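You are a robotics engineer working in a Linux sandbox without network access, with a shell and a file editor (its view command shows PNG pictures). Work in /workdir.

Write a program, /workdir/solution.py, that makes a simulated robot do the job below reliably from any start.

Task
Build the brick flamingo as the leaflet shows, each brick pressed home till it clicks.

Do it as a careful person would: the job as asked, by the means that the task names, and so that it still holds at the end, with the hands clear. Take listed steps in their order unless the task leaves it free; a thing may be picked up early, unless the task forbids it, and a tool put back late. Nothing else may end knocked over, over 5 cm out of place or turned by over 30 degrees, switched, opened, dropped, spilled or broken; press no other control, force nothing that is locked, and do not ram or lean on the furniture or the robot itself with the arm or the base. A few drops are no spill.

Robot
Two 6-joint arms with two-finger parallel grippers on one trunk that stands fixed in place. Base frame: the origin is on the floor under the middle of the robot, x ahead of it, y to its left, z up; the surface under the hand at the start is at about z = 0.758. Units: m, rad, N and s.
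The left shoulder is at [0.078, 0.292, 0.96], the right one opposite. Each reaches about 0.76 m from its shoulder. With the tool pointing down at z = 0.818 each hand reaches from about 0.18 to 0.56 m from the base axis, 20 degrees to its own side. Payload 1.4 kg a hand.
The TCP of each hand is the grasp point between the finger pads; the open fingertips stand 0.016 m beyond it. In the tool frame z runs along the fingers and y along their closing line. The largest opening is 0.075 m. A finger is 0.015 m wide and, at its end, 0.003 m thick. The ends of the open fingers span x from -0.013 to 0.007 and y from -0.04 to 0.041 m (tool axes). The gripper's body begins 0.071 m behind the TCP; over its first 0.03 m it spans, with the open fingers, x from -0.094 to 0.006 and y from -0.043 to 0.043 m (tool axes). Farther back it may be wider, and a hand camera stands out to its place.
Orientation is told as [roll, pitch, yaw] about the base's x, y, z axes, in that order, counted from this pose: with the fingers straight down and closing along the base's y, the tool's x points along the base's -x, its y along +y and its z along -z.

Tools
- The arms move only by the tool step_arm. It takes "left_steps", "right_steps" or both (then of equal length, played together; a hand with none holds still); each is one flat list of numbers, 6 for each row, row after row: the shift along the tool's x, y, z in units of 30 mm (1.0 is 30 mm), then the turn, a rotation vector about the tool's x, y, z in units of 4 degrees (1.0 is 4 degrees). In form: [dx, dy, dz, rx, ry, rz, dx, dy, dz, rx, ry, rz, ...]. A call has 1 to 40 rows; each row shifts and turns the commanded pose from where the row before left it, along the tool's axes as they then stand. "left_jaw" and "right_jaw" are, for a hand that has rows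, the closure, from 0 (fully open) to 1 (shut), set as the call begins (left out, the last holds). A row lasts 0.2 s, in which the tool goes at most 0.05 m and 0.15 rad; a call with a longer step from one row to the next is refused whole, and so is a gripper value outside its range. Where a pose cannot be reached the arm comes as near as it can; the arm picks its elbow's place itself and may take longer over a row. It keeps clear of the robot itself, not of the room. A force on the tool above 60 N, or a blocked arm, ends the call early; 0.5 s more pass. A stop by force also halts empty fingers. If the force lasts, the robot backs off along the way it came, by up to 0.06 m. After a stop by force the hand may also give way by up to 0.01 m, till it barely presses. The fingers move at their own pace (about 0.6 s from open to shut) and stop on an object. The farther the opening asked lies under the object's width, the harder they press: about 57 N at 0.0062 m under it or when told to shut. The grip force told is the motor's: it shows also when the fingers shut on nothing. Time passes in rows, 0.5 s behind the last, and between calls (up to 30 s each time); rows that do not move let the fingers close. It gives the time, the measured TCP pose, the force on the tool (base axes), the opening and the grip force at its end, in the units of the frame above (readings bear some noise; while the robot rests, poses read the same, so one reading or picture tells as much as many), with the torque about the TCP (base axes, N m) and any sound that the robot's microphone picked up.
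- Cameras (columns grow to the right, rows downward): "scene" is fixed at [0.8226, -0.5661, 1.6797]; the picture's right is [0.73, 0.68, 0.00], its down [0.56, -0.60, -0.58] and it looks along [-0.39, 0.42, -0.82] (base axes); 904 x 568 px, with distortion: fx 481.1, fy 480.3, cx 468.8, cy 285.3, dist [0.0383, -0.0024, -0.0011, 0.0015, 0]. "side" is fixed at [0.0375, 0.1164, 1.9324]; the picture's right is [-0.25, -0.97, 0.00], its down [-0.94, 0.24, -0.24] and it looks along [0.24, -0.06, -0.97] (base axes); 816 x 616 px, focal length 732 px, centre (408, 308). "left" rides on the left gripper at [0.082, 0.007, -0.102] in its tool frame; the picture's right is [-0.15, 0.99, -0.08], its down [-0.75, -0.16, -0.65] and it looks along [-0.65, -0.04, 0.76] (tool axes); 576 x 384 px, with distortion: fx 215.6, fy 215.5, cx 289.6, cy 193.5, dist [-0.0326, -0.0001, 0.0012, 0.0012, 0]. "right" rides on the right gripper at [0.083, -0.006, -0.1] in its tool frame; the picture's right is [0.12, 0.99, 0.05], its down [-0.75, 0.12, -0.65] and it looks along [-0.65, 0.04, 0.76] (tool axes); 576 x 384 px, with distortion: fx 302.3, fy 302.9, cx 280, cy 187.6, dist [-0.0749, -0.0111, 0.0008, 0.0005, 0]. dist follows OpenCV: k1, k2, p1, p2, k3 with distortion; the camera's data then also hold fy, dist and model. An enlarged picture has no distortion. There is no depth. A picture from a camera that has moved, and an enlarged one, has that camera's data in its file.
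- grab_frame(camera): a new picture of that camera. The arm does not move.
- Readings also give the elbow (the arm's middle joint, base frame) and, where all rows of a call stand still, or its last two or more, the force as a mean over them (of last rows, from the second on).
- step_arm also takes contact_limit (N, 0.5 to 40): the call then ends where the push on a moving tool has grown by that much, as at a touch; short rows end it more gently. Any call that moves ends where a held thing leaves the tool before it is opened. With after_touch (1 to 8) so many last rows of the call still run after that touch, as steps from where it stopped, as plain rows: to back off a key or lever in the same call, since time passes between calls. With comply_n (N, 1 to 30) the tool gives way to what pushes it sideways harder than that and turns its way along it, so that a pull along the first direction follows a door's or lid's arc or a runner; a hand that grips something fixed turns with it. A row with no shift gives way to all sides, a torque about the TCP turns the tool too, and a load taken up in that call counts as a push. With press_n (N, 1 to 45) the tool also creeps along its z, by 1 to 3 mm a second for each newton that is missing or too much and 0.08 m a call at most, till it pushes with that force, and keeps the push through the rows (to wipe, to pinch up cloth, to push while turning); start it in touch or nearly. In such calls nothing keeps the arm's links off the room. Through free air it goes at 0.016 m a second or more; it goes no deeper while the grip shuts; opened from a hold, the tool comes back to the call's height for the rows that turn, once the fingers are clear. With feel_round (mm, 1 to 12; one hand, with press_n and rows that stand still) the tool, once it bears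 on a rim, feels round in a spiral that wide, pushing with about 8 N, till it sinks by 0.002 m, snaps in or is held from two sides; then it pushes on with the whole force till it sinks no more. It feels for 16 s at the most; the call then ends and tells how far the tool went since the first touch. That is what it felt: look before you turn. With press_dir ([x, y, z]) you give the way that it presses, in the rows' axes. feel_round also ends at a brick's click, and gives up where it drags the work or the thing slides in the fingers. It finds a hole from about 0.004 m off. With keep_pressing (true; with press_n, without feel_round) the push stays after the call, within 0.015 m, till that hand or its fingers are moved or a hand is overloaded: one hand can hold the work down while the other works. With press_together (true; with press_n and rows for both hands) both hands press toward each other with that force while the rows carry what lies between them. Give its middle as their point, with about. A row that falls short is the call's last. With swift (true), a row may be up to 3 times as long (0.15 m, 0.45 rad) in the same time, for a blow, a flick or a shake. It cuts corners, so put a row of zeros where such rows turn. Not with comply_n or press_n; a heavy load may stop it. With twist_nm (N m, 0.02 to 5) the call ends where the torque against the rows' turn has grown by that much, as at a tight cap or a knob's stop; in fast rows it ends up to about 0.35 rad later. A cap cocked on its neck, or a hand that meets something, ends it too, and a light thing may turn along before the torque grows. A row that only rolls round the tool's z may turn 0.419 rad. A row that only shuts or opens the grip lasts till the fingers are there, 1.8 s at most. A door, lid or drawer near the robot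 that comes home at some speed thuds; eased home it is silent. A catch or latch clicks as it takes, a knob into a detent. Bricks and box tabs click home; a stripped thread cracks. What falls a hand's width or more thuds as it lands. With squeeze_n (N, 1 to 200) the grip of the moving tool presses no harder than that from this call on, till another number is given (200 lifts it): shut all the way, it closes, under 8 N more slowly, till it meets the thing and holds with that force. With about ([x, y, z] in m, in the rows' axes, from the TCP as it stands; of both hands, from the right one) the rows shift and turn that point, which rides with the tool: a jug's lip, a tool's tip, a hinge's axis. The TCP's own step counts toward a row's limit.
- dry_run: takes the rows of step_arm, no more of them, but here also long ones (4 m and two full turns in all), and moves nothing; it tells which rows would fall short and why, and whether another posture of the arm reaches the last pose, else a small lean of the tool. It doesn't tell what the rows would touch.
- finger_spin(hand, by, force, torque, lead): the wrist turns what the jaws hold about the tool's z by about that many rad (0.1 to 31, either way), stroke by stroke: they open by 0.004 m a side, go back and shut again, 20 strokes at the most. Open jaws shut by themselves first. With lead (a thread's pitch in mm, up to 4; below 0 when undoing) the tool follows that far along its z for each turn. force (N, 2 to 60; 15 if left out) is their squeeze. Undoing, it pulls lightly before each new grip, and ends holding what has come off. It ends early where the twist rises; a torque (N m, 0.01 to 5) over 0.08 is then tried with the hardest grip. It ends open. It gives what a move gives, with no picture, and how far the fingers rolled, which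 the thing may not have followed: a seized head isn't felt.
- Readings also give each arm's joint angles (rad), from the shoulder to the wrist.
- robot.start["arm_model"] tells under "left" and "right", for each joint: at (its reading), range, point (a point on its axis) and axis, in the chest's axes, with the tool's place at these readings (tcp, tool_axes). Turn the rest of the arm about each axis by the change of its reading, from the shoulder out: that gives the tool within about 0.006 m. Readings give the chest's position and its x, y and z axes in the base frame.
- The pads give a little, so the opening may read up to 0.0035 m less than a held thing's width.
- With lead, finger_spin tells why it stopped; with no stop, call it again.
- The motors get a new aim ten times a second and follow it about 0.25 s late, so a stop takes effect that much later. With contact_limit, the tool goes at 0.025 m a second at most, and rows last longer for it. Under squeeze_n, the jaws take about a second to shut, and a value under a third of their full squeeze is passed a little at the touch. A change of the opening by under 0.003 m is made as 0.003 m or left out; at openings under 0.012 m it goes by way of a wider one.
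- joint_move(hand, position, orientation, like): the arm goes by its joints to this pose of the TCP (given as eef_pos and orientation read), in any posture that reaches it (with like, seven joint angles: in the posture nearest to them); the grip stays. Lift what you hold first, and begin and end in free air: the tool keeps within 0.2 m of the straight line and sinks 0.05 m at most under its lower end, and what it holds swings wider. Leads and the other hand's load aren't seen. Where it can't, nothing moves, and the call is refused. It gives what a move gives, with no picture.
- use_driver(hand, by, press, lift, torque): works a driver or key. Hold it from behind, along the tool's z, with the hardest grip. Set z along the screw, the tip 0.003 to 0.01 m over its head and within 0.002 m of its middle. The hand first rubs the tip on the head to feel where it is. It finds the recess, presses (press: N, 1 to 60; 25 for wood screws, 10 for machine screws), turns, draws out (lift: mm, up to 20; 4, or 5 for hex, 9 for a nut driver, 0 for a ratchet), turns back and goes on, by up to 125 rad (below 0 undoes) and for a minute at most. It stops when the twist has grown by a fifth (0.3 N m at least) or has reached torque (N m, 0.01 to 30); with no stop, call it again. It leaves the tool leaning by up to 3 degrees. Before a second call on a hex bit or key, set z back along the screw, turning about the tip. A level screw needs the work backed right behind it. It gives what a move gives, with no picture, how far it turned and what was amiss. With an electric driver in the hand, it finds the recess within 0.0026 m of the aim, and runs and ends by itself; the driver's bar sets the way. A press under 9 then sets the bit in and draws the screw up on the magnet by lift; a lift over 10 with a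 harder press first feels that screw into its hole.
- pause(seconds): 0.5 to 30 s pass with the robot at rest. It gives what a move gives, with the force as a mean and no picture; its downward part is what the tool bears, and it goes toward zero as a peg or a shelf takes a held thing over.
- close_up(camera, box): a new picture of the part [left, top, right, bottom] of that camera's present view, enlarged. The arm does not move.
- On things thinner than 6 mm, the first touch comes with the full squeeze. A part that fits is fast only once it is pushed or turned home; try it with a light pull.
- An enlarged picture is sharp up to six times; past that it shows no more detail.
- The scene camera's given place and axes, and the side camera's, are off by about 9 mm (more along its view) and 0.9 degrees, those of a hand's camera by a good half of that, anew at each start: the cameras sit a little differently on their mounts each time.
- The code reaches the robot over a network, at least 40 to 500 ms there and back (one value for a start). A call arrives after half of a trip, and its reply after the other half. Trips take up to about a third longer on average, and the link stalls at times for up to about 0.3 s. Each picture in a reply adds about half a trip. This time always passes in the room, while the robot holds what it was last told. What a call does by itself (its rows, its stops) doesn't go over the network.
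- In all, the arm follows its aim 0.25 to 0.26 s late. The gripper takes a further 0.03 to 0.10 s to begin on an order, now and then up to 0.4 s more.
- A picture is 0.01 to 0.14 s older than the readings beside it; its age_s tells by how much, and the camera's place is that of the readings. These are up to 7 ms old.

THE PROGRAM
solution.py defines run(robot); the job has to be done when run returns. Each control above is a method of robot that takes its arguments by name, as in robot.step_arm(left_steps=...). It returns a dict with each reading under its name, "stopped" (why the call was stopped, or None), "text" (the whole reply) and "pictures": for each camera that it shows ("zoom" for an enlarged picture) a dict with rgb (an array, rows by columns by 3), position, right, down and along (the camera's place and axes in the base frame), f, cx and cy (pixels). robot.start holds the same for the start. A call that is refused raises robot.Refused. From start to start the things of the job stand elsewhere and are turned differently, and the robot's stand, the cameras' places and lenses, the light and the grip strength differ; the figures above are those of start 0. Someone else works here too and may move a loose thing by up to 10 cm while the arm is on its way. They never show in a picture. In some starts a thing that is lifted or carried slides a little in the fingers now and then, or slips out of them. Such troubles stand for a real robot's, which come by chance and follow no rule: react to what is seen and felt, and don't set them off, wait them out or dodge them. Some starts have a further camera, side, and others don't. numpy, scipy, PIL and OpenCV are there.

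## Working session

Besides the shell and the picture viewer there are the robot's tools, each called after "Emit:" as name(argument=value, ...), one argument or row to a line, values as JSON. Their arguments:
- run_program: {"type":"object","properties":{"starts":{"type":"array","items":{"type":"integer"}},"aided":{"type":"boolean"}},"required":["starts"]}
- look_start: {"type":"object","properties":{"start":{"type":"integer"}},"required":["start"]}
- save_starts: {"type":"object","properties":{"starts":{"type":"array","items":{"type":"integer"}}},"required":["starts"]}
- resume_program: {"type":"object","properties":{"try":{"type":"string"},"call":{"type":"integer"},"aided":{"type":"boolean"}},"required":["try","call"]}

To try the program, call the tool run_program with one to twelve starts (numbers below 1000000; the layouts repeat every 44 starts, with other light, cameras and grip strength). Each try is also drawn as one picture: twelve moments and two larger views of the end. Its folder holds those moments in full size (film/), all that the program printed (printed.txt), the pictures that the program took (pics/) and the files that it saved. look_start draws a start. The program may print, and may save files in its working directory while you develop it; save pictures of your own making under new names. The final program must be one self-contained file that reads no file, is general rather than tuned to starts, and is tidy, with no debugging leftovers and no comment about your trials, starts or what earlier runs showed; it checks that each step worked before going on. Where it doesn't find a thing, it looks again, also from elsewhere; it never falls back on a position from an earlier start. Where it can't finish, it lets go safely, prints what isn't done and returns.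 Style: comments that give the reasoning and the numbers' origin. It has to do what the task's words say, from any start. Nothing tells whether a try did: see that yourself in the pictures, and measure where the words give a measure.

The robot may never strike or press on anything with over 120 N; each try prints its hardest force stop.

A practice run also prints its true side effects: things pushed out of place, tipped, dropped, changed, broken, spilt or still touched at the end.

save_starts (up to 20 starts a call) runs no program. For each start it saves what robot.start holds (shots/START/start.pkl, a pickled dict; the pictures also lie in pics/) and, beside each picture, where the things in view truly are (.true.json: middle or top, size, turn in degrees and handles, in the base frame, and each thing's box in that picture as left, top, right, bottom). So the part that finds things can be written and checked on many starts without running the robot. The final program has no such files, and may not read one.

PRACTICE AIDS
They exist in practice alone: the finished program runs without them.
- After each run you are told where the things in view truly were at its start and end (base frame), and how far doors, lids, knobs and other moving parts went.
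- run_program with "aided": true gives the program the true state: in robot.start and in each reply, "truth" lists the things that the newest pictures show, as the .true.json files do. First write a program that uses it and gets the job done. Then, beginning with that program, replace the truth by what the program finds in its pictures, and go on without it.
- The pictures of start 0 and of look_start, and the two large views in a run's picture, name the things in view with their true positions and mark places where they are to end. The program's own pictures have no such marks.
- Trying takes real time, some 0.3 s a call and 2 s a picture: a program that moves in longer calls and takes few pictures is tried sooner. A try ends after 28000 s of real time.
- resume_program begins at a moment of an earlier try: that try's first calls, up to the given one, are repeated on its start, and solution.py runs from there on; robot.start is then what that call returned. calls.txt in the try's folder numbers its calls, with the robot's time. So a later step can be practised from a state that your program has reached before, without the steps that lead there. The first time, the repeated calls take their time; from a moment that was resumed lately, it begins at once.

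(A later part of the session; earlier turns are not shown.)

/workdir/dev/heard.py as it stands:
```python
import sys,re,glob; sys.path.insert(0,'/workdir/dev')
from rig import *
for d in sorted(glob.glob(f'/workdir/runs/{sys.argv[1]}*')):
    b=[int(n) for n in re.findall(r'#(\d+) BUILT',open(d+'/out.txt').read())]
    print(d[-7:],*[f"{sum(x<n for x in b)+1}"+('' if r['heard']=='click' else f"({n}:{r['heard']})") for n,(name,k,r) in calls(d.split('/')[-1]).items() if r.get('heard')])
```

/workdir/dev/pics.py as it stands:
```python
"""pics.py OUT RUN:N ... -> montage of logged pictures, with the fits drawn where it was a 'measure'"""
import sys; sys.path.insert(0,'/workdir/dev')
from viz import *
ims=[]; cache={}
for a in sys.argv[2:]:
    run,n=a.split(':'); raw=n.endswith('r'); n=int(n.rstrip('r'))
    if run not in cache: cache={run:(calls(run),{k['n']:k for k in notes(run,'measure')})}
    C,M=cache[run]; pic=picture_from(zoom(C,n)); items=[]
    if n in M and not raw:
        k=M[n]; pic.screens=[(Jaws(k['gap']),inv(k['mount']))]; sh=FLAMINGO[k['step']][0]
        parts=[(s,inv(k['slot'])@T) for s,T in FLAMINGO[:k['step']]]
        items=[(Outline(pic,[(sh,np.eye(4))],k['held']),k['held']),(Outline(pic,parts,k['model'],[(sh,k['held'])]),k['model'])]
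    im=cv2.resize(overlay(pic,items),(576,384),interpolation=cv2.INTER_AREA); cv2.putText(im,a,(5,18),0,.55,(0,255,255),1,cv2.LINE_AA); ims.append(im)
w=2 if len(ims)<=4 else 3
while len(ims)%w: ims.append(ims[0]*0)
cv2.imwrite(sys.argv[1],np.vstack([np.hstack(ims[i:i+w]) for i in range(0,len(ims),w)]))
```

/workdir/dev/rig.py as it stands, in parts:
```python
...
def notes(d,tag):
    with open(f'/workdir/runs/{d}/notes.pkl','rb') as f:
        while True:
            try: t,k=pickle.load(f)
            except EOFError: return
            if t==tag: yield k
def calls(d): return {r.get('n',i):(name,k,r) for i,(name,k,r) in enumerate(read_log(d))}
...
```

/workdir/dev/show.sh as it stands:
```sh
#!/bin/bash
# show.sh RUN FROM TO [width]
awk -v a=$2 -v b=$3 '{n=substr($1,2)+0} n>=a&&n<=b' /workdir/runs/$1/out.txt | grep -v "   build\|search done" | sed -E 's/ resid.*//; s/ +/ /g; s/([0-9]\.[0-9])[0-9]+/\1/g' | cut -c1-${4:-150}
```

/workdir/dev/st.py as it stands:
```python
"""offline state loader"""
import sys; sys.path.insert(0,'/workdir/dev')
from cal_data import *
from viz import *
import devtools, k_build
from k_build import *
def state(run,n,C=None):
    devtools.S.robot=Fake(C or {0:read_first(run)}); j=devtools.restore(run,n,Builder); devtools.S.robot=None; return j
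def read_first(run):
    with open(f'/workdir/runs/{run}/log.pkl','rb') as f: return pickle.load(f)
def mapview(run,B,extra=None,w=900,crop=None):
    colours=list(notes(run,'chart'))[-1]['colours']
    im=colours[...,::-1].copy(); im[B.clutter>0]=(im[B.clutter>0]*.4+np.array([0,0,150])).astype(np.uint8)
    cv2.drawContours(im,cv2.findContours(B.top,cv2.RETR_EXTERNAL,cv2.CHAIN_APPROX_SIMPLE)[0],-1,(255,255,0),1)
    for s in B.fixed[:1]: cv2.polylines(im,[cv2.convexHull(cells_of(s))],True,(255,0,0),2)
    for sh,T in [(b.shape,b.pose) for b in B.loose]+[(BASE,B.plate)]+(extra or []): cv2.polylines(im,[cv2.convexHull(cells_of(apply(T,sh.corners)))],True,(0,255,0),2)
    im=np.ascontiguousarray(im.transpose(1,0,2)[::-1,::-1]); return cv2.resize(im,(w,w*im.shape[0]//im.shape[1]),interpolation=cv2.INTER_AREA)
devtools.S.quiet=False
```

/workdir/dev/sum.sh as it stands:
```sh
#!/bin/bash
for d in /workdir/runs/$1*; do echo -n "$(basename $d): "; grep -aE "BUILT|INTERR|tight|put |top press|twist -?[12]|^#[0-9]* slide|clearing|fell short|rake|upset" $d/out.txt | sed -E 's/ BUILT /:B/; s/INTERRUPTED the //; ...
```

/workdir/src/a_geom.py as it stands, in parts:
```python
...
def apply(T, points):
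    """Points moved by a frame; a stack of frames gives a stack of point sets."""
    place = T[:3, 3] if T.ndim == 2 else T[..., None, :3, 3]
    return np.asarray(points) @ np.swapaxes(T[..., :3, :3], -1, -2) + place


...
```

Emit:
run_program(
  starts=[48,52,76,24,47,30,15,38,19,28,69,70],
)

```text
start 48: the program ran to its end; ended at 1351 s after 738 calls; force stops 0; side effects: none; picture: runs/028_start48/film.png
truly, at the start (base frame, m): light blue base plate middle [0.49, 0.187, 0.761], turned -87.0 degrees; light green two-by-two building plate middle [0.44, 0.411, 0.766], turned 122.0 degrees; orange round brick middle [0.39, 0.196, 0.768], turned -151.0 degrees; orange round brick middle [0.73, 0.473, 0.768], turned -147.0 degrees; orange round brick middle [0.405, 0.48, 0.773], turned -163.0 degrees; orange round brick middle [0.546, -0.307, 0.768], turned -43.0 degrees; pink two-by-six brick middle [0.334, 0.567, 0.768], turned 41.0 degrees; pink two-by-four brick middle [0.573, 0.037, 0.768], turned 9.0 degrees; white two-by-two sloped brick middle [0.332, 0.132, 0.768], turned -7.0 degrees; pink round brick middle [0.575, -0.212, 0.773], turned 15.0 degrees; red two-by-two sloped brick middle [0.415, -0.322, 0.768], turned 107.0 degrees; pink round brick middle [0.478, -0.317, 0.768], turned -141.0 degrees; pink two-by-three brick middle [0.4, 0.115, 0.768], turned -109.0 degrees; white one-by-two brick middle [0.603, 0.458, 0.768], turned 82.0 degrees; black two-by-two sloped brick middle [0.487, 0.603, 0.768], turned -174.0 degrees; pink two-by-two building plate middle [0.495, 0.043, 0.761], turned -170.0 degrees
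truly, at the end (base frame, m): light blue base plate middle [0.491, 0.181, 0.761], turned -89.0 degrees; light green two-by-two building plate middle [0.524, 0.118, 0.768], turned -89.0 degrees; orange round brick middle [0.491, 0.165, 0.774], turned 1.0 degrees; orange round brick middle [0.49, 0.213, 0.793], turned -179.0 degrees; orange round brick middle [0.49, 0.213, 0.774], turned -179.0 degrees; orange round brick middle [0.491, 0.165, 0.793], turned -89.0 degrees; pink two-by-six brick middle [0.491, 0.181, 0.812], turned -89.0 degrees; pink two-by-four brick middle [0.49, 0.197, 0.832], turned -89.0 degrees; white two-by-two sloped brick middle [0.491, 0.149, 0.832], turned -89.0 degrees; pink round brick middle [0.49, 0.213, 0.87], turned -89.0 degrees; red two-by-two sloped brick middle [0.491, 0.181, 0.851], turned -89.0 degrees; pink round brick middle [0.49, 0.213, 0.851], turned 91.0 degrees; pink two-by-three brick middle [0.49, 0.221, 0.889], turned 91.0 degrees; white one-by-two brick middle [0.49, 0.205, 0.909], turned 1.0 degrees; black two-by-two sloped brick middle [0.49, 0.229, 0.909], turned 91.0 degrees; pink two-by-two building plate middle [0.49, 0.213, 0.921], turned -179.0 degrees

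start 52: the program ran to its end; ended at 1287 s after 728 calls; force stops 0; side effects: none; picture: runs/028_start52/film.png
truly, at the start (base frame, m): light blue base plate middle [0.542, 0.07, 0.759], turned -80.0 degrees; light green two-by-two building plate middle [0.454, -0.213, 0.764], turned 22.0 degrees; orange round brick middle [0.531, 0.572, 0.766], turned -59.0 degrees; orange round brick middle [0.334, 0.415, 0.766], turned -37.0 degrees; orange round brick middle [0.371, -0.233, 0.766], turned 160.0 degrees; orange round brick middle [0.409, -0.319, 0.771], turned 106.0 degrees; pink two-by-six brick middle [0.581, 0.404, 0.771], turned 93.0 degrees; pink two-by-four brick middle [0.643, -0.437, 0.766], turned -28.0 degrees; white two-by-two sloped brick middle [0.485, 0.206, 0.766], turned 144.0 degrees; pink round brick middle [0.371, 0.548, 0.766], turned 96.0 degrees; red two-by-two sloped brick middle [0.39, 0.007, 0.766], turned -117.0 degrees; pink round brick middle [0.369, -0.092, 0.766], turned 14.0 degrees; pink two-by-three brick middle [0.459, -0.138, 0.771], turned 165.0 degrees; white one-by-two brick middle [0.544, 0.207, 0.766], turned 22.0 degrees; black two-by-two sloped brick middle [0.399, 0.136, 0.766], turned 41.0 degrees; pink two-by-two building plate middle [0.489, 0.407, 0.764], turned 5.0 degrees
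truly, at the end (base frame, m): light blue base plate middle [0.484, 0.041, 0.759], turned -82.0 degrees; light green two-by-two building plate middle [0.525, -0.018, 0.766], turned 8.0 degrees; orange round brick middle [0.479, 0.073, 0.791], turned 98.0 degrees; orange round brick middle [0.486, 0.025, 0.791], turned 98.0 degrees; orange round brick middle [0.486, 0.025, 0.772], turned 8.0 degrees; orange round brick middle [0.479, 0.073, 0.772], turned 98.0 degrees; pink two-by-six brick middle [0.484, 0.041, 0.811], turned -82.0 degrees; pink two-by-four brick middle [0.482, 0.057, 0.83], turned 98.0 degrees; white two-by-two sloped brick middle [0.488, 0.009, 0.83], turned -82.0 degrees; pink round brick middle [0.479, 0.073, 0.868], turned -172.0 degrees; red two-by-two sloped brick middle [0.484, 0.041, 0.849], turned -82.0 degrees; pink round brick middle [0.479, 0.073, 0.849], turned -172.0 degrees; pink two-by-three brick middle [0.478, 0.081, 0.888], turned -82.0 degrees; white one-by-two brick middle [0.481, 0.065, 0.907], turned -172.0 degrees; black two-by-two sloped brick middle [0.477, 0.088, 0.907], turned 98.0 degrees; pink two-by-two building plate middle [0.48, 0.073, 0.919], turned 8.0 degrees

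start 76: the program ran to its end; ended at 1389 s after 709 calls; force stops 0; side effects: none; picture: runs/028_start76/film.png
truly, at the start (base frame, m): light blue base plate middle [0.54, 0.061, 0.769], turned -99.0 degrees; light green two-by-two building plate middle [0.434, 0.312, 0.774], turned 97.0 degrees; orange round brick middle [0.369, 0.048, 0.776], turned -57.0 degrees; orange round brick middle [0.267, 0.466, 0.776], turned 73.0 degrees; orange round brick middle [0.521, -0.262, 0.781], turned 120.0 degrees; orange round brick middle [0.722, -0.194, 0.776], turned 164.0 degrees; pink two-by-six brick middle [0.421, 0.399, 0.781], turned -27.0 degrees; pink two-by-four brick middle [0.586, -0.122, 0.781], turned -14.0 degrees; white two-by-two sloped brick middle [0.307, 0.216, 0.776], turned -180.0 degrees; pink round brick middle [0.418, 0.123, 0.776], turned -3.0 degrees; red two-by-two sloped brick middle [0.472, -0.066, 0.776], turned -9.0 degrees; pink round brick middle [0.599, -0.184, 0.781], turned 119.0 degrees; pink two-by-three brick middle [0.527, -0.173, 0.781], turned 96.0 degrees; white one-by-two brick middle [0.509, 0.375, 0.781], turned -61.0 degrees; black two-by-two sloped brick middle [0.444, -0.016, 0.776], turned 97.0 degrees; pink two-by-two building plate middle [0.415, -0.239, 0.769], turned -4.0 degrees
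truly, at the end (base frame, m): light blue base plate middle [0.543, 0.112, 0.769], turned -99.0 degrees; light green two-by-two building plate middle [0.565, 0.044, 0.776], turned 81.0 degrees; orange round brick middle [0.541, 0.096, 0.782], turned -99.0 degrees; orange round brick middle [0.548, 0.144, 0.782], turned -9.0 degrees; orange round brick middle [0.541, 0.096, 0.801], turned -9.0 degrees; orange round brick middle [0.548, 0.144, 0.801], turned -9.0 degrees; pink two-by-six brick middle [0.543, 0.112, 0.821], turned -99.0 degrees; pink two-by-four brick middle [0.546, 0.128, 0.84], turned -99.0 degrees; white two-by-two sloped brick middle [0.538, 0.08, 0.84], turned -99.0 degrees; pink round brick middle [0.548, 0.144, 0.859], turned 171.0 degrees; red two-by-two sloped brick middle [0.543, 0.112, 0.859], turned -99.0 degrees; pink round brick middle [0.548, 0.144, 0.878], turned 81.0 degrees; pink two-by-three brick middle [0.549, 0.151, 0.897], turned -99.0 degrees; white one-by-two brick middle [0.547, 0.136, 0.917], turned -9.0 degrees; black two-by-two sloped brick middle [0.444, -0.016, 0.776], turned 97.0 degrees; pink two-by-two building plate middle [0.415, -0.239, 0.769], turned -4.0 degrees
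Not finished, as the black slope cannot be brought to its place. Still to go on: black slope, pink 2x2 plate.

start 24: the program ran to its end; ended at 1387 s after 746 calls; force stops 0; side effects: none; picture: runs/028_start24/film.png
truly, at the start (base frame, m): light blue base plate middle [0.479, -0.102, 0.758], turned -95.0 degrees; light green two-by-two building plate middle [0.514, 0.198, 0.763], turned 134.0 degrees; orange round brick middle [0.569, 0.357, 0.764], turned 82.0 degrees; orange round brick middle [0.371, 0.14, 0.764], turned 71.0 degrees; orange round brick middle [0.369, -0.154, 0.764], turned 171.0 degrees; orange round brick middle [0.371, -0.091, 0.764], turned -90.0 degrees; pink two-by-six brick middle [0.576, 0.183, 0.769], turned -93.0 degrees; pink two-by-four brick middle [0.383, -0.344, 0.769], turned 151.0 degrees; white two-by-two sloped brick middle [0.792, 0.186, 0.764], turned 57.0 degrees; pink round brick middle [0.566, -0.013, 0.764], turned -16.0 degrees; red two-by-two sloped brick middle [0.489, -0.312, 0.769], turned 123.0 degrees; pink round brick middle [0.284, -0.358, 0.764], turned 136.0 degrees; pink two-by-three brick middle [0.255, -0.556, 0.764], turned -101.0 degrees; white one-by-two brick middle [0.429, -0.21, 0.764], turned 172.0 degrees; black two-by-two sloped brick middle [0.364, 0.257, 0.764], turned -58.0 degrees; pink two-by-two building plate middle [0.312, -0.172, 0.758], turned -58.0 degrees
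truly, at the end (base frame, m): light blue base plate middle [0.474, -0.1, 0.758], turned -96.0 degrees; light green two-by-two building plate middle [0.45, -0.032, 0.764], turned 84.0 degrees; orange round brick middle [0.471, -0.131, 0.79], turned 173.0 degrees; orange round brick middle [0.476, -0.084, 0.79], turned 173.0 degrees; orange round brick middle [0.471, -0.131, 0.771], turned 174.0 degrees; orange round brick middle [0.476, -0.084, 0.771], turned 84.0 degrees; pink two-by-six brick middle [0.474, -0.1, 0.809], turned -97.0 degrees; pink two-by-four brick middle [0.473, -0.116, 0.828], turned -97.0 degrees; white two-by-two sloped brick middle [0.478, -0.068, 0.828], turned 83.0 degrees; pink round brick middle [0.471, -0.131, 0.867], turned -7.0 degrees; red two-by-two sloped brick middle [0.474, -0.1, 0.848], turned 84.0 degrees; pink round brick middle [0.471, -0.131, 0.848], turned -97.0 degrees; pink two-by-three brick middle [0.47, -0.139, 0.886], turned -97.0 degrees; white one-by-two brick middle [0.472, -0.123, 0.905], turned 174.0 degrees; black two-by-two sloped brick middle [0.469, -0.147, 0.905], turned -97.0 degrees; pink two-by-two building plate middle [0.471, -0.131, 0.918], turned -97.0 degrees

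start 47: the program ran to its end; ended at 1540 s after 856 calls; force stops 0; side effects: none; picture: runs/028_start47/film.png
truly, at the start (base frame, m): light blue base plate middle [0.493, 0.104, 0.762], turned -35.0 degrees; light green two-by-two building plate middle [0.467, 0.415, 0.767], turned 32.0 degrees; orange round brick middle [0.464, 0.628, 0.768], turned 155.0 degrees; orange round brick middle [0.386, 0.259, 0.768], turned 129.0 degrees; orange round brick middle [0.358, 0.093, 0.768], turned -6.0 degrees; orange round brick middle [0.388, -0.004, 0.768], turned -100.0 degrees; pink two-by-six brick middle [0.55, 0.453, 0.773], turned 80.0 degrees; pink two-by-four brick middle [0.635, -0.217, 0.77], turned -118.0 degrees; white two-by-two sloped brick middle [0.614, 0.499, 0.768], turned -52.0 degrees; pink round brick middle [0.405, 0.337, 0.773], turned -40.0 degrees; red two-by-two sloped brick middle [0.461, -0.005, 0.768], turned -71.0 degrees; pink round brick middle [0.312, -0.015, 0.768], turned -72.0 degrees; pink two-by-three brick middle [0.307, -0.151, 0.768], turned -96.0 degrees; white one-by-two brick middle [0.568, 0.259, 0.768], turned -76.0 degrees; black two-by-two sloped brick middle [0.413, 0.467, 0.773], turned 71.0 degrees; pink two-by-two building plate middle [0.442, -0.348, 0.762], turned -149.0 degrees
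truly, at the end (base frame, m): light blue base plate middle [0.452, 0.117, 0.762], turned -41.0 degrees; light green two-by-two building plate middle [0.521, 0.1, 0.768], turned -41.0 degrees; orange round brick middle [0.427, 0.138, 0.794], turned 49.0 degrees; orange round brick middle [0.464, 0.107, 0.794], turned -131.0 degrees; orange round brick middle [0.464, 0.107, 0.775], turned -41.0 degrees; orange round brick middle [0.427, 0.138, 0.775], turned 139.0 degrees; pink two-by-six brick middle [0.451, 0.117, 0.813], turned 139.0 degrees; pink two-by-four brick middle [0.439, 0.128, 0.832], turned -41.0 degrees; white two-by-two sloped brick middle [0.476, 0.096, 0.832], turned -40.0 degrees; pink round brick middle [0.426, 0.136, 0.872], turned -131.0 degrees; red two-by-two sloped brick middle [0.451, 0.117, 0.851], turned -41.0 degrees; pink round brick middle [0.427, 0.137, 0.852], turned -131.0 degrees; pink two-by-three brick middle [0.419, 0.14, 0.891], turned -41.0 degrees; white one-by-two brick middle [0.43, 0.129, 0.91], turned 49.0 degrees; black two-by-two sloped brick middle [0.412, 0.145, 0.91], turned 139.0 degrees; pink two-by-two building plate middle [0.424, 0.133, 0.923], turned 139.0 degrees
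All bricks are on, but a joint may be loose: not every one was heard to click home.

start 30: the program ran to its end; ended at 1039 s after 590 calls; force stops 0; side effects: none; picture: runs/028_start30/film.png
truly, at the start (base frame, m): light blue base plate middle [0.441, 0.001, 0.768], turned -109.0 degrees; light green two-by-two building plate middle [0.435, 0.286, 0.773], turned -102.0 degrees; orange round brick middle [0.547, -0.025, 0.774], turned 153.0 degrees; orange round brick middle [0.3, 0.259, 0.774], turned 117.0 degrees; orange round brick middle [0.494, -0.121, 0.774], turned 20.0 degrees; orange round brick middle [0.269, -0.291, 0.774], turned -153.0 degrees; pink two-by-six brick middle [0.429, 0.134, 0.774], turned -5.0 degrees; pink two-by-four brick middle [0.72, -0.304, 0.774], turned 71.0 degrees; white two-by-two sloped brick middle [0.298, -0.015, 0.774], turned 99.0 degrees; pink round brick middle [0.616, 0.302, 0.774], turned 9.0 degrees; red two-by-two sloped brick middle [0.58, -0.264, 0.777], turned 108.0 degrees; pink round brick middle [0.397, -0.355, 0.779], turned -126.0 degrees; pink two-by-three brick middle [0.331, -0.099, 0.774], turned -38.0 degrees; white one-by-two brick middle [0.371, 0.052, 0.774], turned 140.0 degrees; black two-by-two sloped brick middle [0.391, 0.353, 0.779], turned -177.0 degrees; pink two-by-two building plate middle [0.555, -0.105, 0.768], turned 116.0 degrees
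truly, at the end (base frame, m): light blue base plate middle [0.446, 0.003, 0.768], turned -109.0 degrees; light green two-by-two building plate middle [0.436, 0.074, 0.774], turned 71.0 degrees; orange round brick middle [0.451, 0.018, 0.781], turned 161.0 degrees; orange round brick middle [0.451, 0.018, 0.8], turned 161.0 degrees; orange round brick middle [0.436, -0.027, 0.781], turned 71.0 degrees; orange round brick middle [0.436, -0.027, 0.8], turned 161.0 degrees; pink two-by-six brick middle [0.446, 0.003, 0.819], turned 71.0 degrees; pink two-by-four brick middle [0.441, -0.012, 0.838], turned -109.0 degrees; white two-by-two sloped brick middle [0.457, 0.033, 0.838], turned 71.0 degrees; pink round brick middle [0.436, -0.027, 0.858], turned -19.0 degrees; red two-by-two sloped brick middle [0.447, 0.003, 0.858], turned 72.0 degrees; pink round brick middle [0.436, -0.027, 0.877], turned -19.0 degrees; pink two-by-three brick middle [0.434, -0.035, 0.896], turned -109.0 degrees; white one-by-two brick middle [0.439, -0.02, 0.915], turned 162.0 degrees; black two-by-two sloped brick middle [0.432, -0.042, 0.915], turned -109.0 degrees; pink two-by-two building plate middle [0.437, -0.027, 0.928], turned 161.0 degrees

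start 15: the program ran to its end; ended at 1415 s after 779 calls; force stops 0; side effects: none; picture: runs/028_start15/film.png
truly, at the start (base frame, m): light blue base plate middle [0.501, -0.11, 0.769], turned -100.0 degrees; light green two-by-two building plate middle [0.535, 0.18, 0.774], turned -172.0 degrees; orange round brick middle [0.38, 0.207, 0.776], turned 60.0 degrees; orange round brick middle [0.391, -0.137, 0.776], turned -123.0 degrees; orange round brick middle [0.329, -0.201, 0.776], turned -21.0 degrees; orange round brick middle [0.517, -0.513, 0.781], turned 155.0 degrees; pink two-by-six brick middle [0.601, 0.214, 0.781], turned -32.0 degrees; pink two-by-four brick middle [0.515, -0.369, 0.781], turned 36.0 degrees; white two-by-two sloped brick middle [0.423, 0.0, 0.776], turned 103.0 degrees; pink round brick middle [0.358, -0.025, 0.776], turned 16.0 degrees; red two-by-two sloped brick middle [0.294, -0.442, 0.776], turned -36.0 degrees; pink round brick middle [0.611, -0.562, 0.781], turned 84.0 degrees; pink two-by-three brick middle [0.472, -0.255, 0.776], turned -141.0 degrees; white one-by-two brick middle [0.365, 0.052, 0.776], turned -96.0 degrees; black two-by-two sloped brick middle [0.476, 0.229, 0.781], turned -149.0 degrees; pink two-by-two building plate middle [0.292, -0.379, 0.769], turned 175.0 degrees
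truly, at the end (base frame, m): light blue base plate middle [0.503, -0.109, 0.769], turned -98.0 degrees; light green two-by-two building plate middle [0.48, -0.041, 0.776], turned 172.0 degrees; orange round brick middle [0.498, -0.14, 0.801], turned -8.0 degrees; orange round brick middle [0.505, -0.093, 0.782], turned -98.0 degrees; orange round brick middle [0.498, -0.14, 0.782], turned 82.0 degrees; orange round brick middle [0.505, -0.093, 0.801], turned 172.0 degrees; pink two-by-six brick middle [0.503, -0.109, 0.821], turned -98.0 degrees; pink two-by-four brick middle [0.501, -0.125, 0.84], turned 82.0 degrees; white two-by-two sloped brick middle [0.508, -0.077, 0.84], turned 82.0 degrees; pink round brick middle [0.498, -0.14, 0.859], turned 172.0 degrees; red two-by-two sloped brick middle [0.503, -0.109, 0.859], turned 82.0 degrees; pink round brick middle [0.498, -0.14, 0.878], turned -8.0 degrees; pink two-by-three brick middle [0.497, -0.148, 0.898], turned 82.0 degrees; white one-by-two brick middle [0.5, -0.132, 0.917], turned 172.0 degrees; black two-by-two sloped brick middle [0.496, -0.156, 0.917], turned -98.0 degrees; pink two-by-two building plate middle [0.499, -0.14, 0.93], turned 82.0 degrees

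start 38: the program ran to its end; ended at 1383 s after 723 calls; force stops 1, the hardest at 60 N; side effects: none; picture: runs/028_start38/film.png
truly, at the start (base frame, m): light blue base plate middle [0.432, -0.013, 0.763], turned -85.0 degrees; light green two-by-two building plate middle [0.393, 0.253, 0.768], turned 80.0 degrees; orange round brick middle [0.26, 0.045, 0.769], turned -126.0 degrees; orange round brick middle [0.293, -0.052, 0.769], turned -42.0 degrees; orange round brick middle [0.318, -0.107, 0.769], turned 100.0 degrees; orange round brick middle [0.327, -0.397, 0.769], turned 158.0 degrees; pink two-by-six brick middle [0.423, 0.427, 0.769], turned -152.0 degrees; pink two-by-four brick middle [0.463, -0.411, 0.774], turned -125.0 degrees; white two-by-two sloped brick middle [0.272, 0.418, 0.769], turned -140.0 degrees; pink round brick middle [0.352, 0.316, 0.774], turned 27.0 degrees; red two-by-two sloped brick middle [0.416, -0.155, 0.769], turned -108.0 degrees; pink round brick middle [0.539, -0.165, 0.769], turned 1.0 degrees; pink two-by-three brick middle [0.563, -0.411, 0.774], turned 158.0 degrees; white one-by-two brick middle [0.5, 0.081, 0.769], turned 91.0 degrees; black two-by-two sloped brick middle [0.248, 0.275, 0.769], turned 35.0 degrees; pink two-by-two building plate middle [0.649, -0.26, 0.769], turned 92.0 degrees
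truly, at the end (base frame, m): light blue base plate middle [0.422, -0.013, 0.763], turned -88.0 degrees; light green two-by-two building plate middle [0.388, 0.05, 0.769], turned 92.0 degrees; orange round brick middle [0.421, 0.003, 0.795], turned 92.0 degrees; orange round brick middle [0.421, 0.003, 0.775], turned 2.0 degrees; orange round brick middle [0.423, -0.045, 0.775], turned -178.0 degrees; orange round brick middle [0.423, -0.045, 0.795], turned -88.0 degrees; pink two-by-six brick middle [0.422, -0.013, 0.814], turned 92.0 degrees; pink two-by-four brick middle [0.422, -0.029, 0.833], turned -88.0 degrees; white two-by-two sloped brick middle [0.421, 0.019, 0.833], turned 92.0 degrees; pink round brick middle [0.423, -0.045, 0.871], turned 2.0 degrees; red two-by-two sloped brick middle [0.422, -0.013, 0.852], turned 92.0 degrees; pink round brick middle [0.423, -0.045, 0.852], turned 92.0 degrees; pink two-by-three brick middle [0.423, -0.053, 0.891], turned -88.0 degrees; white one-by-two brick middle [0.423, -0.037, 0.91], turned 2.0 degrees; black two-by-two sloped brick middle [0.423, -0.061, 0.91], turned -88.0 degrees; pink two-by-two building plate middle [0.423, -0.045, 0.923], turned 92.0 degrees

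start 19: the program ran to its end; ended at 1844 s after 1005 calls; force stops 0; side effects: none; picture: runs/028_start19/film.png
truly, at the start (base frame, m): light blue base plate middle [0.394, 0.082, 0.76], turned -82.0 degrees; light green two-by-two building plate middle [0.423, 0.359, 0.765], turned -151.0 degrees; orange round brick middle [0.284, 0.233, 0.767], turned 47.0 degrees; orange round brick middle [0.281, 0.435, 0.767], turned 14.0 degrees; orange round brick middle [0.329, -0.17, 0.772], turned 29.0 degrees; orange round brick middle [0.524, 0.152, 0.767], turned -145.0 degrees; pink two-by-six brick middle [0.436, 0.42, 0.772], turned 25.0 degrees; pink two-by-four brick middle [0.417, -0.309, 0.772], turned -173.0 degrees; white two-by-two sloped brick middle [0.296, 0.161, 0.767], turned 129.0 degrees; pink round brick middle [0.461, 0.535, 0.767], turned 160.0 degrees; red two-by-two sloped brick middle [0.245, -0.057, 0.767], turned 180.0 degrees; pink round brick middle [0.48, -0.072, 0.767], turned -107.0 degrees; pink two-by-three brick middle [0.299, -0.32, 0.772], turned -161.0 degrees; white one-by-two brick middle [0.496, 0.291, 0.772], turned 25.0 degrees; black two-by-two sloped brick middle [0.7, 0.321, 0.767], turned -176.0 degrees; pink two-by-two building plate middle [0.359, -0.077, 0.76], turned 68.0 degrees
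truly, at the end (base frame, m): light blue base plate middle [0.396, 0.086, 0.76], turned -82.0 degrees; light green two-by-two building plate middle [0.437, 0.028, 0.767], turned -172.0 degrees; orange round brick middle [0.392, 0.118, 0.773], turned 98.0 degrees; orange round brick middle [0.392, 0.118, 0.792], turned -82.0 degrees; orange round brick middle [0.399, 0.07, 0.792], turned 8.0 degrees; orange round brick middle [0.399, 0.07, 0.773], turned -172.0 degrees; pink two-by-six brick middle [0.396, 0.086, 0.811], turned -82.0 degrees; pink two-by-four brick middle [0.394, 0.102, 0.831], turned -82.0 degrees; white two-by-two sloped brick middle [0.401, 0.055, 0.831], turned -82.0 degrees; pink round brick middle [0.392, 0.118, 0.869], turned 98.0 degrees; red two-by-two sloped brick middle [0.396, 0.086, 0.85], turned -82.0 degrees; pink round brick middle [0.392, 0.118, 0.85], turned -82.0 degrees; pink two-by-three brick middle [0.391, 0.126, 0.888], turned -82.0 degrees; white one-by-two brick middle [0.393, 0.11, 0.907], turned 8.0 degrees; black two-by-two sloped brick middle [0.39, 0.134, 0.907], turned 98.0 degrees; pink two-by-two building plate middle [0.392, 0.119, 0.92], turned 98.0 degrees

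start 28: the program ran to its end; ended at 1475 s after 764 calls; force stops 0; side effects: none; picture: runs/028_start28/film.png
truly, at the start (base frame, m): light blue base plate middle [0.496, -0.047, 0.758], turned -91.0 degrees; light green two-by-two building plate middle [0.536, 0.253, 0.763], turned -81.0 degrees; orange round brick middle [0.372, 0.211, 0.764], turned -77.0 degrees; orange round brick middle [0.455, 0.469, 0.764], turned 106.0 degrees; orange round brick middle [0.451, -0.411, 0.769], turned -63.0 degrees; orange round brick middle [0.346, -0.188, 0.764], turned -97.0 degrees; pink two-by-six brick middle [0.59, 0.104, 0.764], turned -10.0 degrees; pink two-by-four brick middle [0.567, -0.352, 0.769], turned -130.0 degrees; white two-by-two sloped brick middle [0.378, 0.011, 0.764], turned 113.0 degrees; pink round brick middle [0.366, 0.276, 0.764], turned 167.0 degrees; red two-by-two sloped brick middle [0.338, -0.276, 0.764], turned -28.0 degrees; pink round brick middle [0.599, -0.079, 0.764], turned -99.0 degrees; pink two-by-three brick middle [0.589, -0.271, 0.769], turned 59.0 degrees; white one-by-two brick middle [0.598, 0.229, 0.769], turned -76.0 degrees; black two-by-two sloped brick middle [0.373, 0.067, 0.764], turned -168.0 degrees; pink two-by-two building plate middle [0.496, -0.582, 0.758], turned 91.0 degrees
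truly, at the end (base frame, m): light blue base plate middle [0.485, -0.052, 0.758], turned -96.0 degrees; light green two-by-two building plate middle [0.459, 0.015, 0.764], turned -96.0 degrees; orange round brick middle [0.487, -0.036, 0.79], turned -6.0 degrees; orange round brick middle [0.482, -0.084, 0.79], turned 174.0 degrees; orange round brick middle [0.482, -0.084, 0.771], turned -6.0 degrees; orange round brick middle [0.487, -0.036, 0.771], turned 84.0 degrees; pink two-by-six brick middle [0.485, -0.052, 0.809], turned -96.0 degrees; pink two-by-four brick middle [0.484, -0.068, 0.828], turned -96.0 degrees; white two-by-two sloped brick middle [0.488, -0.021, 0.828], turned 84.0 degrees; pink round brick middle [0.482, -0.084, 0.867], turned 174.0 degrees; red two-by-two sloped brick middle [0.485, -0.053, 0.848], turned 84.0 degrees; pink round brick middle [0.482, -0.084, 0.847], turned -96.0 degrees; pink two-by-three brick middle [0.482, -0.092, 0.886], turned 84.0 degrees; white one-by-two brick middle [0.484, -0.076, 0.905], turned 174.0 degrees; black two-by-two sloped brick middle [0.481, -0.1, 0.905], turned -96.0 degrees; pink two-by-two building plate middle [0.483, -0.084, 0.918], turned 84.0 degrees

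start 69: the program ran to its end; ended at 1084 s after 700 calls; force stops 0; side effects: none; picture: runs/028_start69/film.png
truly, at the start (base frame, m): light blue base plate middle [0.402, -0.026, 0.76], turned -100.0 degrees; light green two-by-two building plate middle [0.44, 0.188, 0.765], turned -119.0 degrees; orange round brick middle [0.267, 0.062, 0.767], turned 67.0 degrees; orange round brick middle [0.547, 0.231, 0.772], turned 163.0 degrees; orange round brick middle [0.272, -0.018, 0.767], turned -13.0 degrees; orange round brick middle [0.257, -0.099, 0.767], turned -169.0 degrees; pink two-by-six brick middle [0.44, 0.468, 0.767], turned 40.0 degrees; pink two-by-four brick middle [0.429, -0.358, 0.772], turned 120.0 degrees; white two-by-two sloped brick middle [0.333, 0.067, 0.767], turned 92.0 degrees; pink round brick middle [0.373, 0.259, 0.772], turned 140.0 degrees; red two-by-two sloped brick middle [0.501, -0.367, 0.769], turned 104.0 degrees; pink round brick middle [0.203, -0.296, 0.767], turned -41.0 degrees; pink two-by-three brick middle [0.386, -0.414, 0.772], turned -94.0 degrees; white one-by-two brick middle [0.345, -0.16, 0.767], turned -173.0 degrees; black two-by-two sloped brick middle [0.499, -0.122, 0.767], turned -111.0 degrees; pink two-by-two building plate middle [0.217, -0.519, 0.76], turned 62.0 degrees
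truly, at the end (base frame, m): light blue base plate middle [0.394, -0.031, 0.76], turned -100.0 degrees; light green two-by-two building plate middle [0.374, 0.038, 0.767], turned 170.0 degrees; orange round brick middle [0.388, -0.062, 0.773], turned 80.0 degrees; orange round brick middle [0.397, -0.015, 0.792], turned 170.0 degrees; orange round brick middle [0.397, -0.015, 0.773], turned 80.0 degrees; orange round brick middle [0.389, -0.062, 0.792], turned -100.0 degrees; pink two-by-six brick middle [0.394, -0.031, 0.811], turned -100.0 degrees; pink two-by-four brick middle [0.391, -0.047, 0.831], turned -100.0 degrees; white two-by-two sloped brick middle [0.4, 0.001, 0.831], turned 80.0 degrees; pink round brick middle [0.389, -0.062, 0.85], turned -10.0 degrees; red two-by-two sloped brick middle [0.394, -0.031, 0.85], turned 80.0 degrees; pink round brick middle [0.389, -0.062, 0.869], turned 80.0 degrees; pink two-by-three brick middle [0.387, -0.07, 0.888], turned 80.0 degrees; white one-by-two brick middle [0.39, -0.055, 0.907], turned -11.0 degrees; black two-by-two sloped brick middle [0.386, -0.078, 0.907], turned -100.0 degrees; pink two-by-two building plate middle [0.389, -0.062, 0.92], turned 170.0 degrees

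start 70: the program ran to its end; ended at 450 s after 241 calls; force stops 0; side effects: flamingo is still touched; flamingo is still touched; picture: runs/028_start70/film.png
truly, at the start (base frame, m): light blue base plate middle [0.401, 0.078, 0.773], turned -96.0 degrees; light green two-by-two building plate middle [0.331, -0.205, 0.778], turned -26.0 degrees; orange round brick middle [0.43, 0.213, 0.784], turned 69.0 degrees; orange round brick middle [0.255, 0.144, 0.779], turned -145.0 degrees; orange round brick middle [0.303, -0.065, 0.779], turned -160.0 degrees; orange round brick middle [0.226, -0.324, 0.779], turned -106.0 degrees; pink two-by-six brick middle [0.502, 0.073, 0.779], turned -92.0 degrees; pink two-by-four brick middle [0.236, -0.233, 0.779], turned -128.0 degrees; white two-by-two sloped brick middle [0.303, 0.069, 0.779], turned -171.0 degrees; pink round brick middle [0.283, 0.467, 0.779], turned -49.0 degrees; red two-by-two sloped brick middle [0.384, -0.076, 0.779], turned 141.0 degrees; pink round brick middle [0.247, -0.09, 0.779], turned 166.0 degrees; pink two-by-three brick middle [0.495, -0.064, 0.779], turned -86.0 degrees; white one-by-two brick middle [0.255, 0.001, 0.779], turned -105.0 degrees; black two-by-two sloped brick middle [0.493, 0.364, 0.784], turned 141.0 degrees; pink two-by-two building plate middle [0.401, 0.302, 0.778], turned -106.0 degrees
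truly, at the end (base frame, m): light blue base plate middle [0.257, -0.373, 0.995], turned -134.0 degrees; light green two-by-two building plate middle [0.236, -0.438, 1.017], turned -43.0 degrees; orange round brick middle [0.427, 0.213, 0.784], turned 67.0 degrees; orange round brick middle [0.255, 0.144, 0.779], turned -145.0 degrees; orange round brick middle [0.303, -0.065, 0.779], turned -160.0 degrees; orange round brick middle [0.226, -0.324, 0.779], turned -106.0 degrees; pink two-by-six brick middle [0.413, 0.086, 0.779], turned -150.0 degrees; pink two-by-four brick middle [0.236, -0.233, 0.779], turned -128.0 degrees; white two-by-two sloped brick middle [0.303, 0.069, 0.779], turned -171.0 degrees; pink round brick middle [0.283, 0.467, 0.779], turned -49.0 degrees; red two-by-two sloped brick middle [0.384, -0.076, 0.779], turned 141.0 degrees; pink round brick middle [0.247, -0.09, 0.779], turned 166.0 degrees; pink two-by-three brick middle [0.495, -0.064, 0.779], turned -86.0 degrees; white one-by-two brick middle [0.255, 0.001, 0.779], turned -105.0 degrees; black two-by-two sloped brick middle [0.493, 0.364, 0.784], turned 141.0 degrees; pink two-by-two building plate middle [0.401, 0.303, 0.778], turned -106.0 degrees
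Not finished, as the orange round brick cannot be brought to its place. Still to go on: orange round brick, orange round brick, orange round brick, orange round brick, pink 2x6 brick, white slope, pink 2x4 brick, pink round brick, red slope, pink round brick, pink 2x3 brick, white 1x2 brick, black slope, pink 2x2 plate.
```

```bash
cd /workdir; dev/sum.sh 028 | cut -c1-170; python3 dev/heard.py 028 | cut -c1-300
```

```text
028_start15: 185:B1|214:B2|239:B3|266:B4|278 put|299 model has moved|303 model has moved|325:B5|338 put|374:B6|434:B7|485:B8|516:B9|554:B10|581:B11|624:B12|663:B13|676 pu
028_start19: 473:B1|498:B2|525:B3|554:B4|582:B5|611:B6|623 right arm stopped: stopped in row 5 (right hand): the held thing left |625 twist 14|639 put|647 white slope is 
028_start24: 174:B1|203:B2|228:B3|261:B4|271 put|305:B5|305 twist 14|309 pink 2x6 brick has moved|319 put|329 pink 2x6 brick has moved|366:B6|366 rake left white slope|38
028_start28: 154:B1|189:B2|215:B3|246:B4|254 put|293:B5|324:B6|393:B7|393 slide|444:B8|446 pink round brick has moved|452 pink round brick is no longer there|467 model ha
028_start30: 135:B1|164:B2|189:B3|216:B4|244:B5|276:B6|302:B7|315 put|357:B8|388:B9|418:B10|447:B11|474:B12|515:B13|519 black slope is no longer there|553:B14|588:B15
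028_start38: 183:B1|214:B2|240:B3|275:B4|275    tight path 20.9|305:B5|339:B6|369:B7|410    top press 26 0|418    top press 40 0|423    top press 40 0|430    top press 40
028_start47: 169:B1|196:B2|222:B3|249:B4|278:B5|282 pink 2x6 brick is not between the fingers|315:B6|315 twist 15|392:B7|405 put|469:B8|469 slide|513:B9|550:B10|581:B11|5
028_start48: 135:B1|162:B2|191:B3|203 put|240:B4|240 rake left orange round brick|262 put|297:B5|323:B6|357:B7|381:B8|391 put|430:B9|440 put|477:B10|481 pink round brick 
028_start52: 133 clearing|146 put|152 clearing|163 put|169 slide|205:B1|229:B2|255:B3|286:B4|314:B5|314 twist 15|325 put|384:B6|410:B7|443:B8|475:B9|485 put|534:B10|563:B
028_start69: 135:B1|164:B2|166 orange round brick is no longer there|204:B3|230:B4|273:B5|332:B6|374:B7|387 model has moved|391 model has moved|395 model has moved|399 mo
028_start70: 163:B1|208 model has moved|210 put|215 clearing|219 pink 2x3 brick is no longer there|221 clearing|233 put
028_start76: 61    tight path 20.6|108 slide|154:B1|178:B2|207:B3|207    tight path 34.6|220 put|228    tight path 40.9|236 put|268:B4|268    tight path 31.6|281 put|289 
start15 1 2 3 4 5 6 7 8 9 10 11 12 13(633:pop) 13 13 14 15
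start19 1 2 3 4 5 6 7 8 9 10 11 12 13 14 15
start24 1 2(199:click, pop) 3 4 4 5 6 7 8 9 10 11 12 13 14 15
start28 1 2 3 4 5 6 7 8 9 10 11 12 13 14 15
start30 1 2 3 4 5 6 7 8 9 10 11 12 13 14 15
start38 1 2 3 4 5 6 7 8 9 10 11 12 13 14 15
start47 1 2(192:click, pop) 3 4 4 5 6 7 8 9 10 11 12 13 14 15 15(755:pop)
start48 1 2 3 4 5 6 7 8 9(426:click, pop, click) 10 11 12 13(618:pop) 13 14(662:click, click) 15
start52 1 2 3 4 5 6 7 8 9 10 11 12 13 14 15
start69 1 2 3 4 5 6 7 8 9 10 11(561:pop) 11(563:click, click) 12 13 14 15
start70 1(159:click, pop) 1
start76 1 2 3 4 5 6 7 8 9 10 11 12 13
```

```bash
cd /workdir && dev/show.sh 028_start70 105 200 170
```

```text
#107 new orange round brick [254 144 769] -145 0
#109 new pink 2x2 plate [402 305 772] -106 0
#109 new orange round brick [432 215 770] -110 0
#113 new black slope [492 366 770] 142 0
#115 new pink round brick [279 470 769] -138 0
#132 new white 1x2 brick [257 -1.9 770] -14.5 0
#134 new pink 2x6 brick [504 74 767] -91.4 0
#134 facing [0.4 0.2 0.1 0.2 0.1 0.2 0.4 0.2 0.2 0.4 0.3 0.6 0.6 0.7 0.6]
#134 facing [0.1 0.1 0.2 0.2 0.2 1.1 0.3 0.2 0.3 0.4 0.3 0.7 0.8 1.1 0.9]
#134 -- state, built 0 t 248 cpu 30.5
#134 plan (1.1)
#134 pick right green 2x2 plate [328 -207 772] lean [0.0] twist 0 pad [0.0 0.0 9.5] [0.2 0.4 0.5 -0.9 -0.0 -0.7]
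#138 again green 2x2 plate 0.8 True [1.4 1.1 -1.6] 0.2 ((green 2x2 plate 146)) 146
#140 down 0.9 [-0.4 -0.5 1.0] [-1.1 -0.4 0.3]
#140 settled [-0.7 -0.3 0.3]
#143 hold 0.9 [1.3 0.1 0.6 -0.1 0.4 -0.0] 30.8
#143 deliver [0.9 inf inf 0.9] inf
#145 attach right green 2x2 plate [0.6 1.1 -0.7 -0.4 -0.0 -0.7] lean 0.4
#147 hold 0.8 [-0.2 0.0 0.2 0.5 0.3 0.3] 30.8
#148 measure 0.8 0.9 off [-2.5 1.8 32 0.7 0.1 0.3] slip [0.0 -0.0 -0.0] place [-0.0 -2.9 0.6 0.1] F -0.9
#150 measure 0.8 0.8 off [-0.8 -2.3 12 0.0 -0.2 -0.1] slip [0.0 -0.0 0.0] place [0.5 0.3 0.2 -0.0] F 0.7
#150 hover 0 miss 5.5 [-2.8 -4.7 4.1 -0.6 0.4 -0.1]
#152 measure 0.8 0.9 off [0.6 2.3 9.7 0.5 -0.3 0.2] slip [0.0 0.0 0.0] place [-0.2 0.2 0.1 -0.1] F 0.7
#152 hover 1 miss 0.9 [-0.6 0.6 4.1 0.0 0.2 0.2]
#154 measure 0.8 0.8 off [0.0 0.2 5.9 0.0 0.0 -0.1] slip [-0.0 -0.0 0.0] place [-0.0 0.0 0.1 -0.0] F 1.1
#154 hover 2 miss 0.4 [-0.1 -0.4 4.3 -0.1 0.1 -0.1]
#155 landed
#156 measure 0.8 0.9 off [-0.1 0.1 3.1 -0.1 -0.0 0.2] slip [0.0 0.0 0.0] place [0.0 -0.2 -0.5 -0.4] F 5
#157 press 12 
#158 measure 0.7 0.9 off [-0.0 0.0 0.4 -0.2 0.0 0.2] slip [0.0 0.0 0.0] place [0.3 0.4 0.5 0.0] F 1.7
#159 HEARD click, pop
#159 press 26 click
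#160 measure 0.8 0.9 off [-0.0 0.0 0.2 -0.0 0.4 0.2] slip [0.0 0.0 0.0] place [0.0 0.1 0.0 -0.0] F 3
#163 BUILT 1
#163 -- state, built 1 t 334 cpu 33.7
#163 plan (0.9)
#163 pick left orange round brick [432 215 770] lean [0.0] twist 0 pad [0.0 0.0 16] [-0.1 0.6 0.0 -0.7 0.0 0.8]
#167 again orange round brick 0.7 True [-2.5 -2.4 0.9] 0.7 ((orange round brick 94.9)) 94.8
#169 down 0.6 [-0.2 -0.2 0.4] [-1.0 -0.0 2.0]
#173 settled [-0.6 0.1 -0.8]
#176 hold 0.7 [-0.6 0.5 1.5 -0.4 -0.3 -0.3] 30.4
#176 deliver [1.5 1.6 1.5 inf] inf
```

```bash
cd /workdir && python3 - <<'EOF'
import sys; sys.path.insert(0,'/workdir/dev')
from rig import *
C=calls('028_start70')
for n in range(155,168):
    nm,k,r=C[n]
    if nm!='close_up': print(n,nm,{a:(len(b)//6 if isinstance(b,list) else b) for a,b in k.items()},r.get('time_s'),r.get('heard'),r['right_eef_pos'],r['right_finger_gap'],r['right_gripper_force'],r['right_wrist_force'],r['stopped'])
EOF
python3 dev/pics.py /tmp/a.png 028_start70:160 028_start70:178; ls runs/028_start70/film | head -20
```

```text
155 step_arm {'right_steps': 4} 272.4 None [0.4237, 0.0118, 0.7947] 0.0308 59.4 [5.7, 4.5, 5.0] None
157 step_arm {'right_steps': 18} 277.9 None [0.4241, 0.0122, 0.7925] 0.0308 59.1 [9.2, 7.1, 1.7] None
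159 step_arm {'right_steps': 31} 286.1 click, pop [0.4243, 0.0123, 0.7923] 0.0308 58.7 [7.2, 5.3, 3.0] None
161 step_arm {'right_steps': 1} 288.2 None [0.4242, 0.0122, 0.792] 0.0308 58.9 [4.5, 2.0, 1.8] None
162 step_arm {'right_jaw': 0.5226666666666666, 'right_steps': 2} 290.1 click [0.4236, 0.0123, 0.7926] 0.0357 0.0 [-0.1, 0.3, 0.5] None
163 step_arm {'right_steps': 8} 292.8 None [0.4212, 0.0117, 0.8222] 0.0357 0.1 [-5.9, -4.3, -1.9] None
164 step_arm {'right_steps': 23} 299.5 None [0.2268, -0.4416, 1.0269] 0.0357 0.0 [3.4, -0.6, 1.5] None
165 joint_move {'hand': 'right', 'position': 0, 'orientation': 0, 'like': 1} 300.6 None [0.2268, -0.4419, 1.0269] 0.0357 0.0 [-0.4, 0.0, 0.4] None
166 step_arm {'left_jaw': 0.4, 'left_steps': 14} 304.4 None [0.2268, -0.4418, 1.0269] 0.0357 0.1 [0.3, 0.4, 0.1] None
00_0s.png
01_27s.png
02_51s.png
03_85s.png
04_110s.png
05_137s.png
06_166s.png
07_208s.png
08_264s.png
09_326s.png
10_383s.png
11_450s.png
```

View /workdir/runs/028_start70/film.png

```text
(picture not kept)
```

```bash
cd /workdir && cat > dev/tips.py <<'EOF'
import sys,glob; sys.path.insert(0,'/workdir/dev')
from st import *
for d in sorted(sum((glob.glob(f'/workdir/runs/{a}*') for a in sys.argv[1:]),[])):
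    run=d.split('/')[-1]; out=[]
    for step in (1,15):
        M=[m for m in notes(run,'measure') if m['step']==step]
        if not M: continue
        for m in (M[0],M[-1]):
            G=inv(m['mount']@m['held']); pts=np.array([(x,s*m['gap']/2/MM,16) for s in (-1,1) for x in (6.3,-4.8)])*MM
            P=apply(m['slot']@G,pts)-m['slot'][:3,3]
            inner=P[:2] if P[:2,:2].sum()>P[2:,:2].sum() else P[2:]
            out.append(np.round(inner[:,2]/MM,1))
        if step==1: out.append(np.round(inner[:,:2].ravel()/MM,1))
        out.append('|')
    print(run[:3],run[9:].rjust(3),*out)
EOF
python3 dev/tips.py 027 028
```

```text
027  16 [1.  6.6] [1.  6.6] [15.6  4.6 15.5 -5. ] | [-0.1  3.7] [-0.1  3.7] |
027  17 [1.1 1. ] [0.6 0.8] [15.5  9.4 15.6 -1.7] | [0.7 0.6] [0.7 0.6] |
027  18 [1.1 3.1] [0.4 2.5] [ 7.8 15.3 -3.1 15.3] | [0.2 4. ] [0.2 4. ] |
027  20 [4.8 1.3] [4.8 1.3] [11.3 15.   0.8 15.1] | [2.5 0.6] [2.5 0.6] |
027  21 [0.8 2.9] [0.5 2.5] [15.1 -6.6 15.1  4.3] | [2.9 8.4] [2.9 8.4] |
027  32 [1.2 6.7] [1.3 6.8] [15.3  3.7 15.3 -5.9] |
027  33 [0.5 4.5] [0.3 4.3] [15.3  4.5 15.3 -5.9] | [0.3 2.2] [-0.2  1.8] |
027   4 [1.8 1.8] [1.7 1.7] [-7.6 15.5  3.5 15.5] |
027  57 [0.2 0.3] [0.2 0.3] [15.1  9.2 15.2 -1.9] | [0.  0.2] [0.  0.2] |
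027  58 [0.5 0.6] [0.1 0.5] [15.4  8.8 15.5 -2.2] | [0.  2.1] [-0.9  1.5] |
027   6 [1.1 5. ] [1.  4.9] [ 5.9 15.7 -4.5 15.6] | [0.6 6.2] [0.6 6.2] |
027   8 [1.  6.6] [0.8 6.8] [15.6  1.3 15.5 -8. ] |
028  15 [3.2 1.2] [3.3 1.2] [ 8.9 15.5 -2.  15.5] | [2.4 0.7] [2.4 0.7] |
028  19 [1.6 1.8] [1.5 1.7] [ 7.7 15.5 -3.4 15.5] | [1.  0.9] [0.7 0.9] |
028  24 [1.1 4.9] [0.9 4.8] [-5.8 15.2  4.6 15.2] | [0.7 2.7] [0.7 2.7] |
028  28 [0.4 0.6] [0.4 0.6] [-9.1 15.2  2.  15.2] | [0.6 2.6] [0.5 2.5] |
028  30 [1.3 1.4] [1.3 1.3] [-8.3 15.3  2.8 15.3] | [0.8 6.4] [0.8 6.4] |
028  38 [0.2 0.3] [0.2 0.3] [15.4 -9.1 15.4  2. ] | [4.1 2.3] [4.  2.2] |
028  47 [0.8 4.7] [0.8 4.6] [ 5.5 15.7 -4.9 15.6] | [0.5 2.4] [0.3 2.1] |
028  48 [1.5 1.5] [1.5 1.5] [-7.5 15.1  3.6 15. ] | [0.7 2.7] [0.8 2.8] |
028  52 [2.1 0.4] [2.1 0.3] [ 9.7 15.4 -1.3 15.4] | [0.9 4.8] [0.6 4.5] |
028  69 [1.3 1.2] [1.3 1.1] [15.5 -7.9 15.5  3.2] | [0.6 2.5] [0.6 2.5] |
028  70 [0.4 0.5] [0.3 0.5] [15.3  9.5 15.2 -1.6] |
028  76 [1.  4.9] [0.8 4.7] [15.2  6.1 15.3 -4.3] |
```

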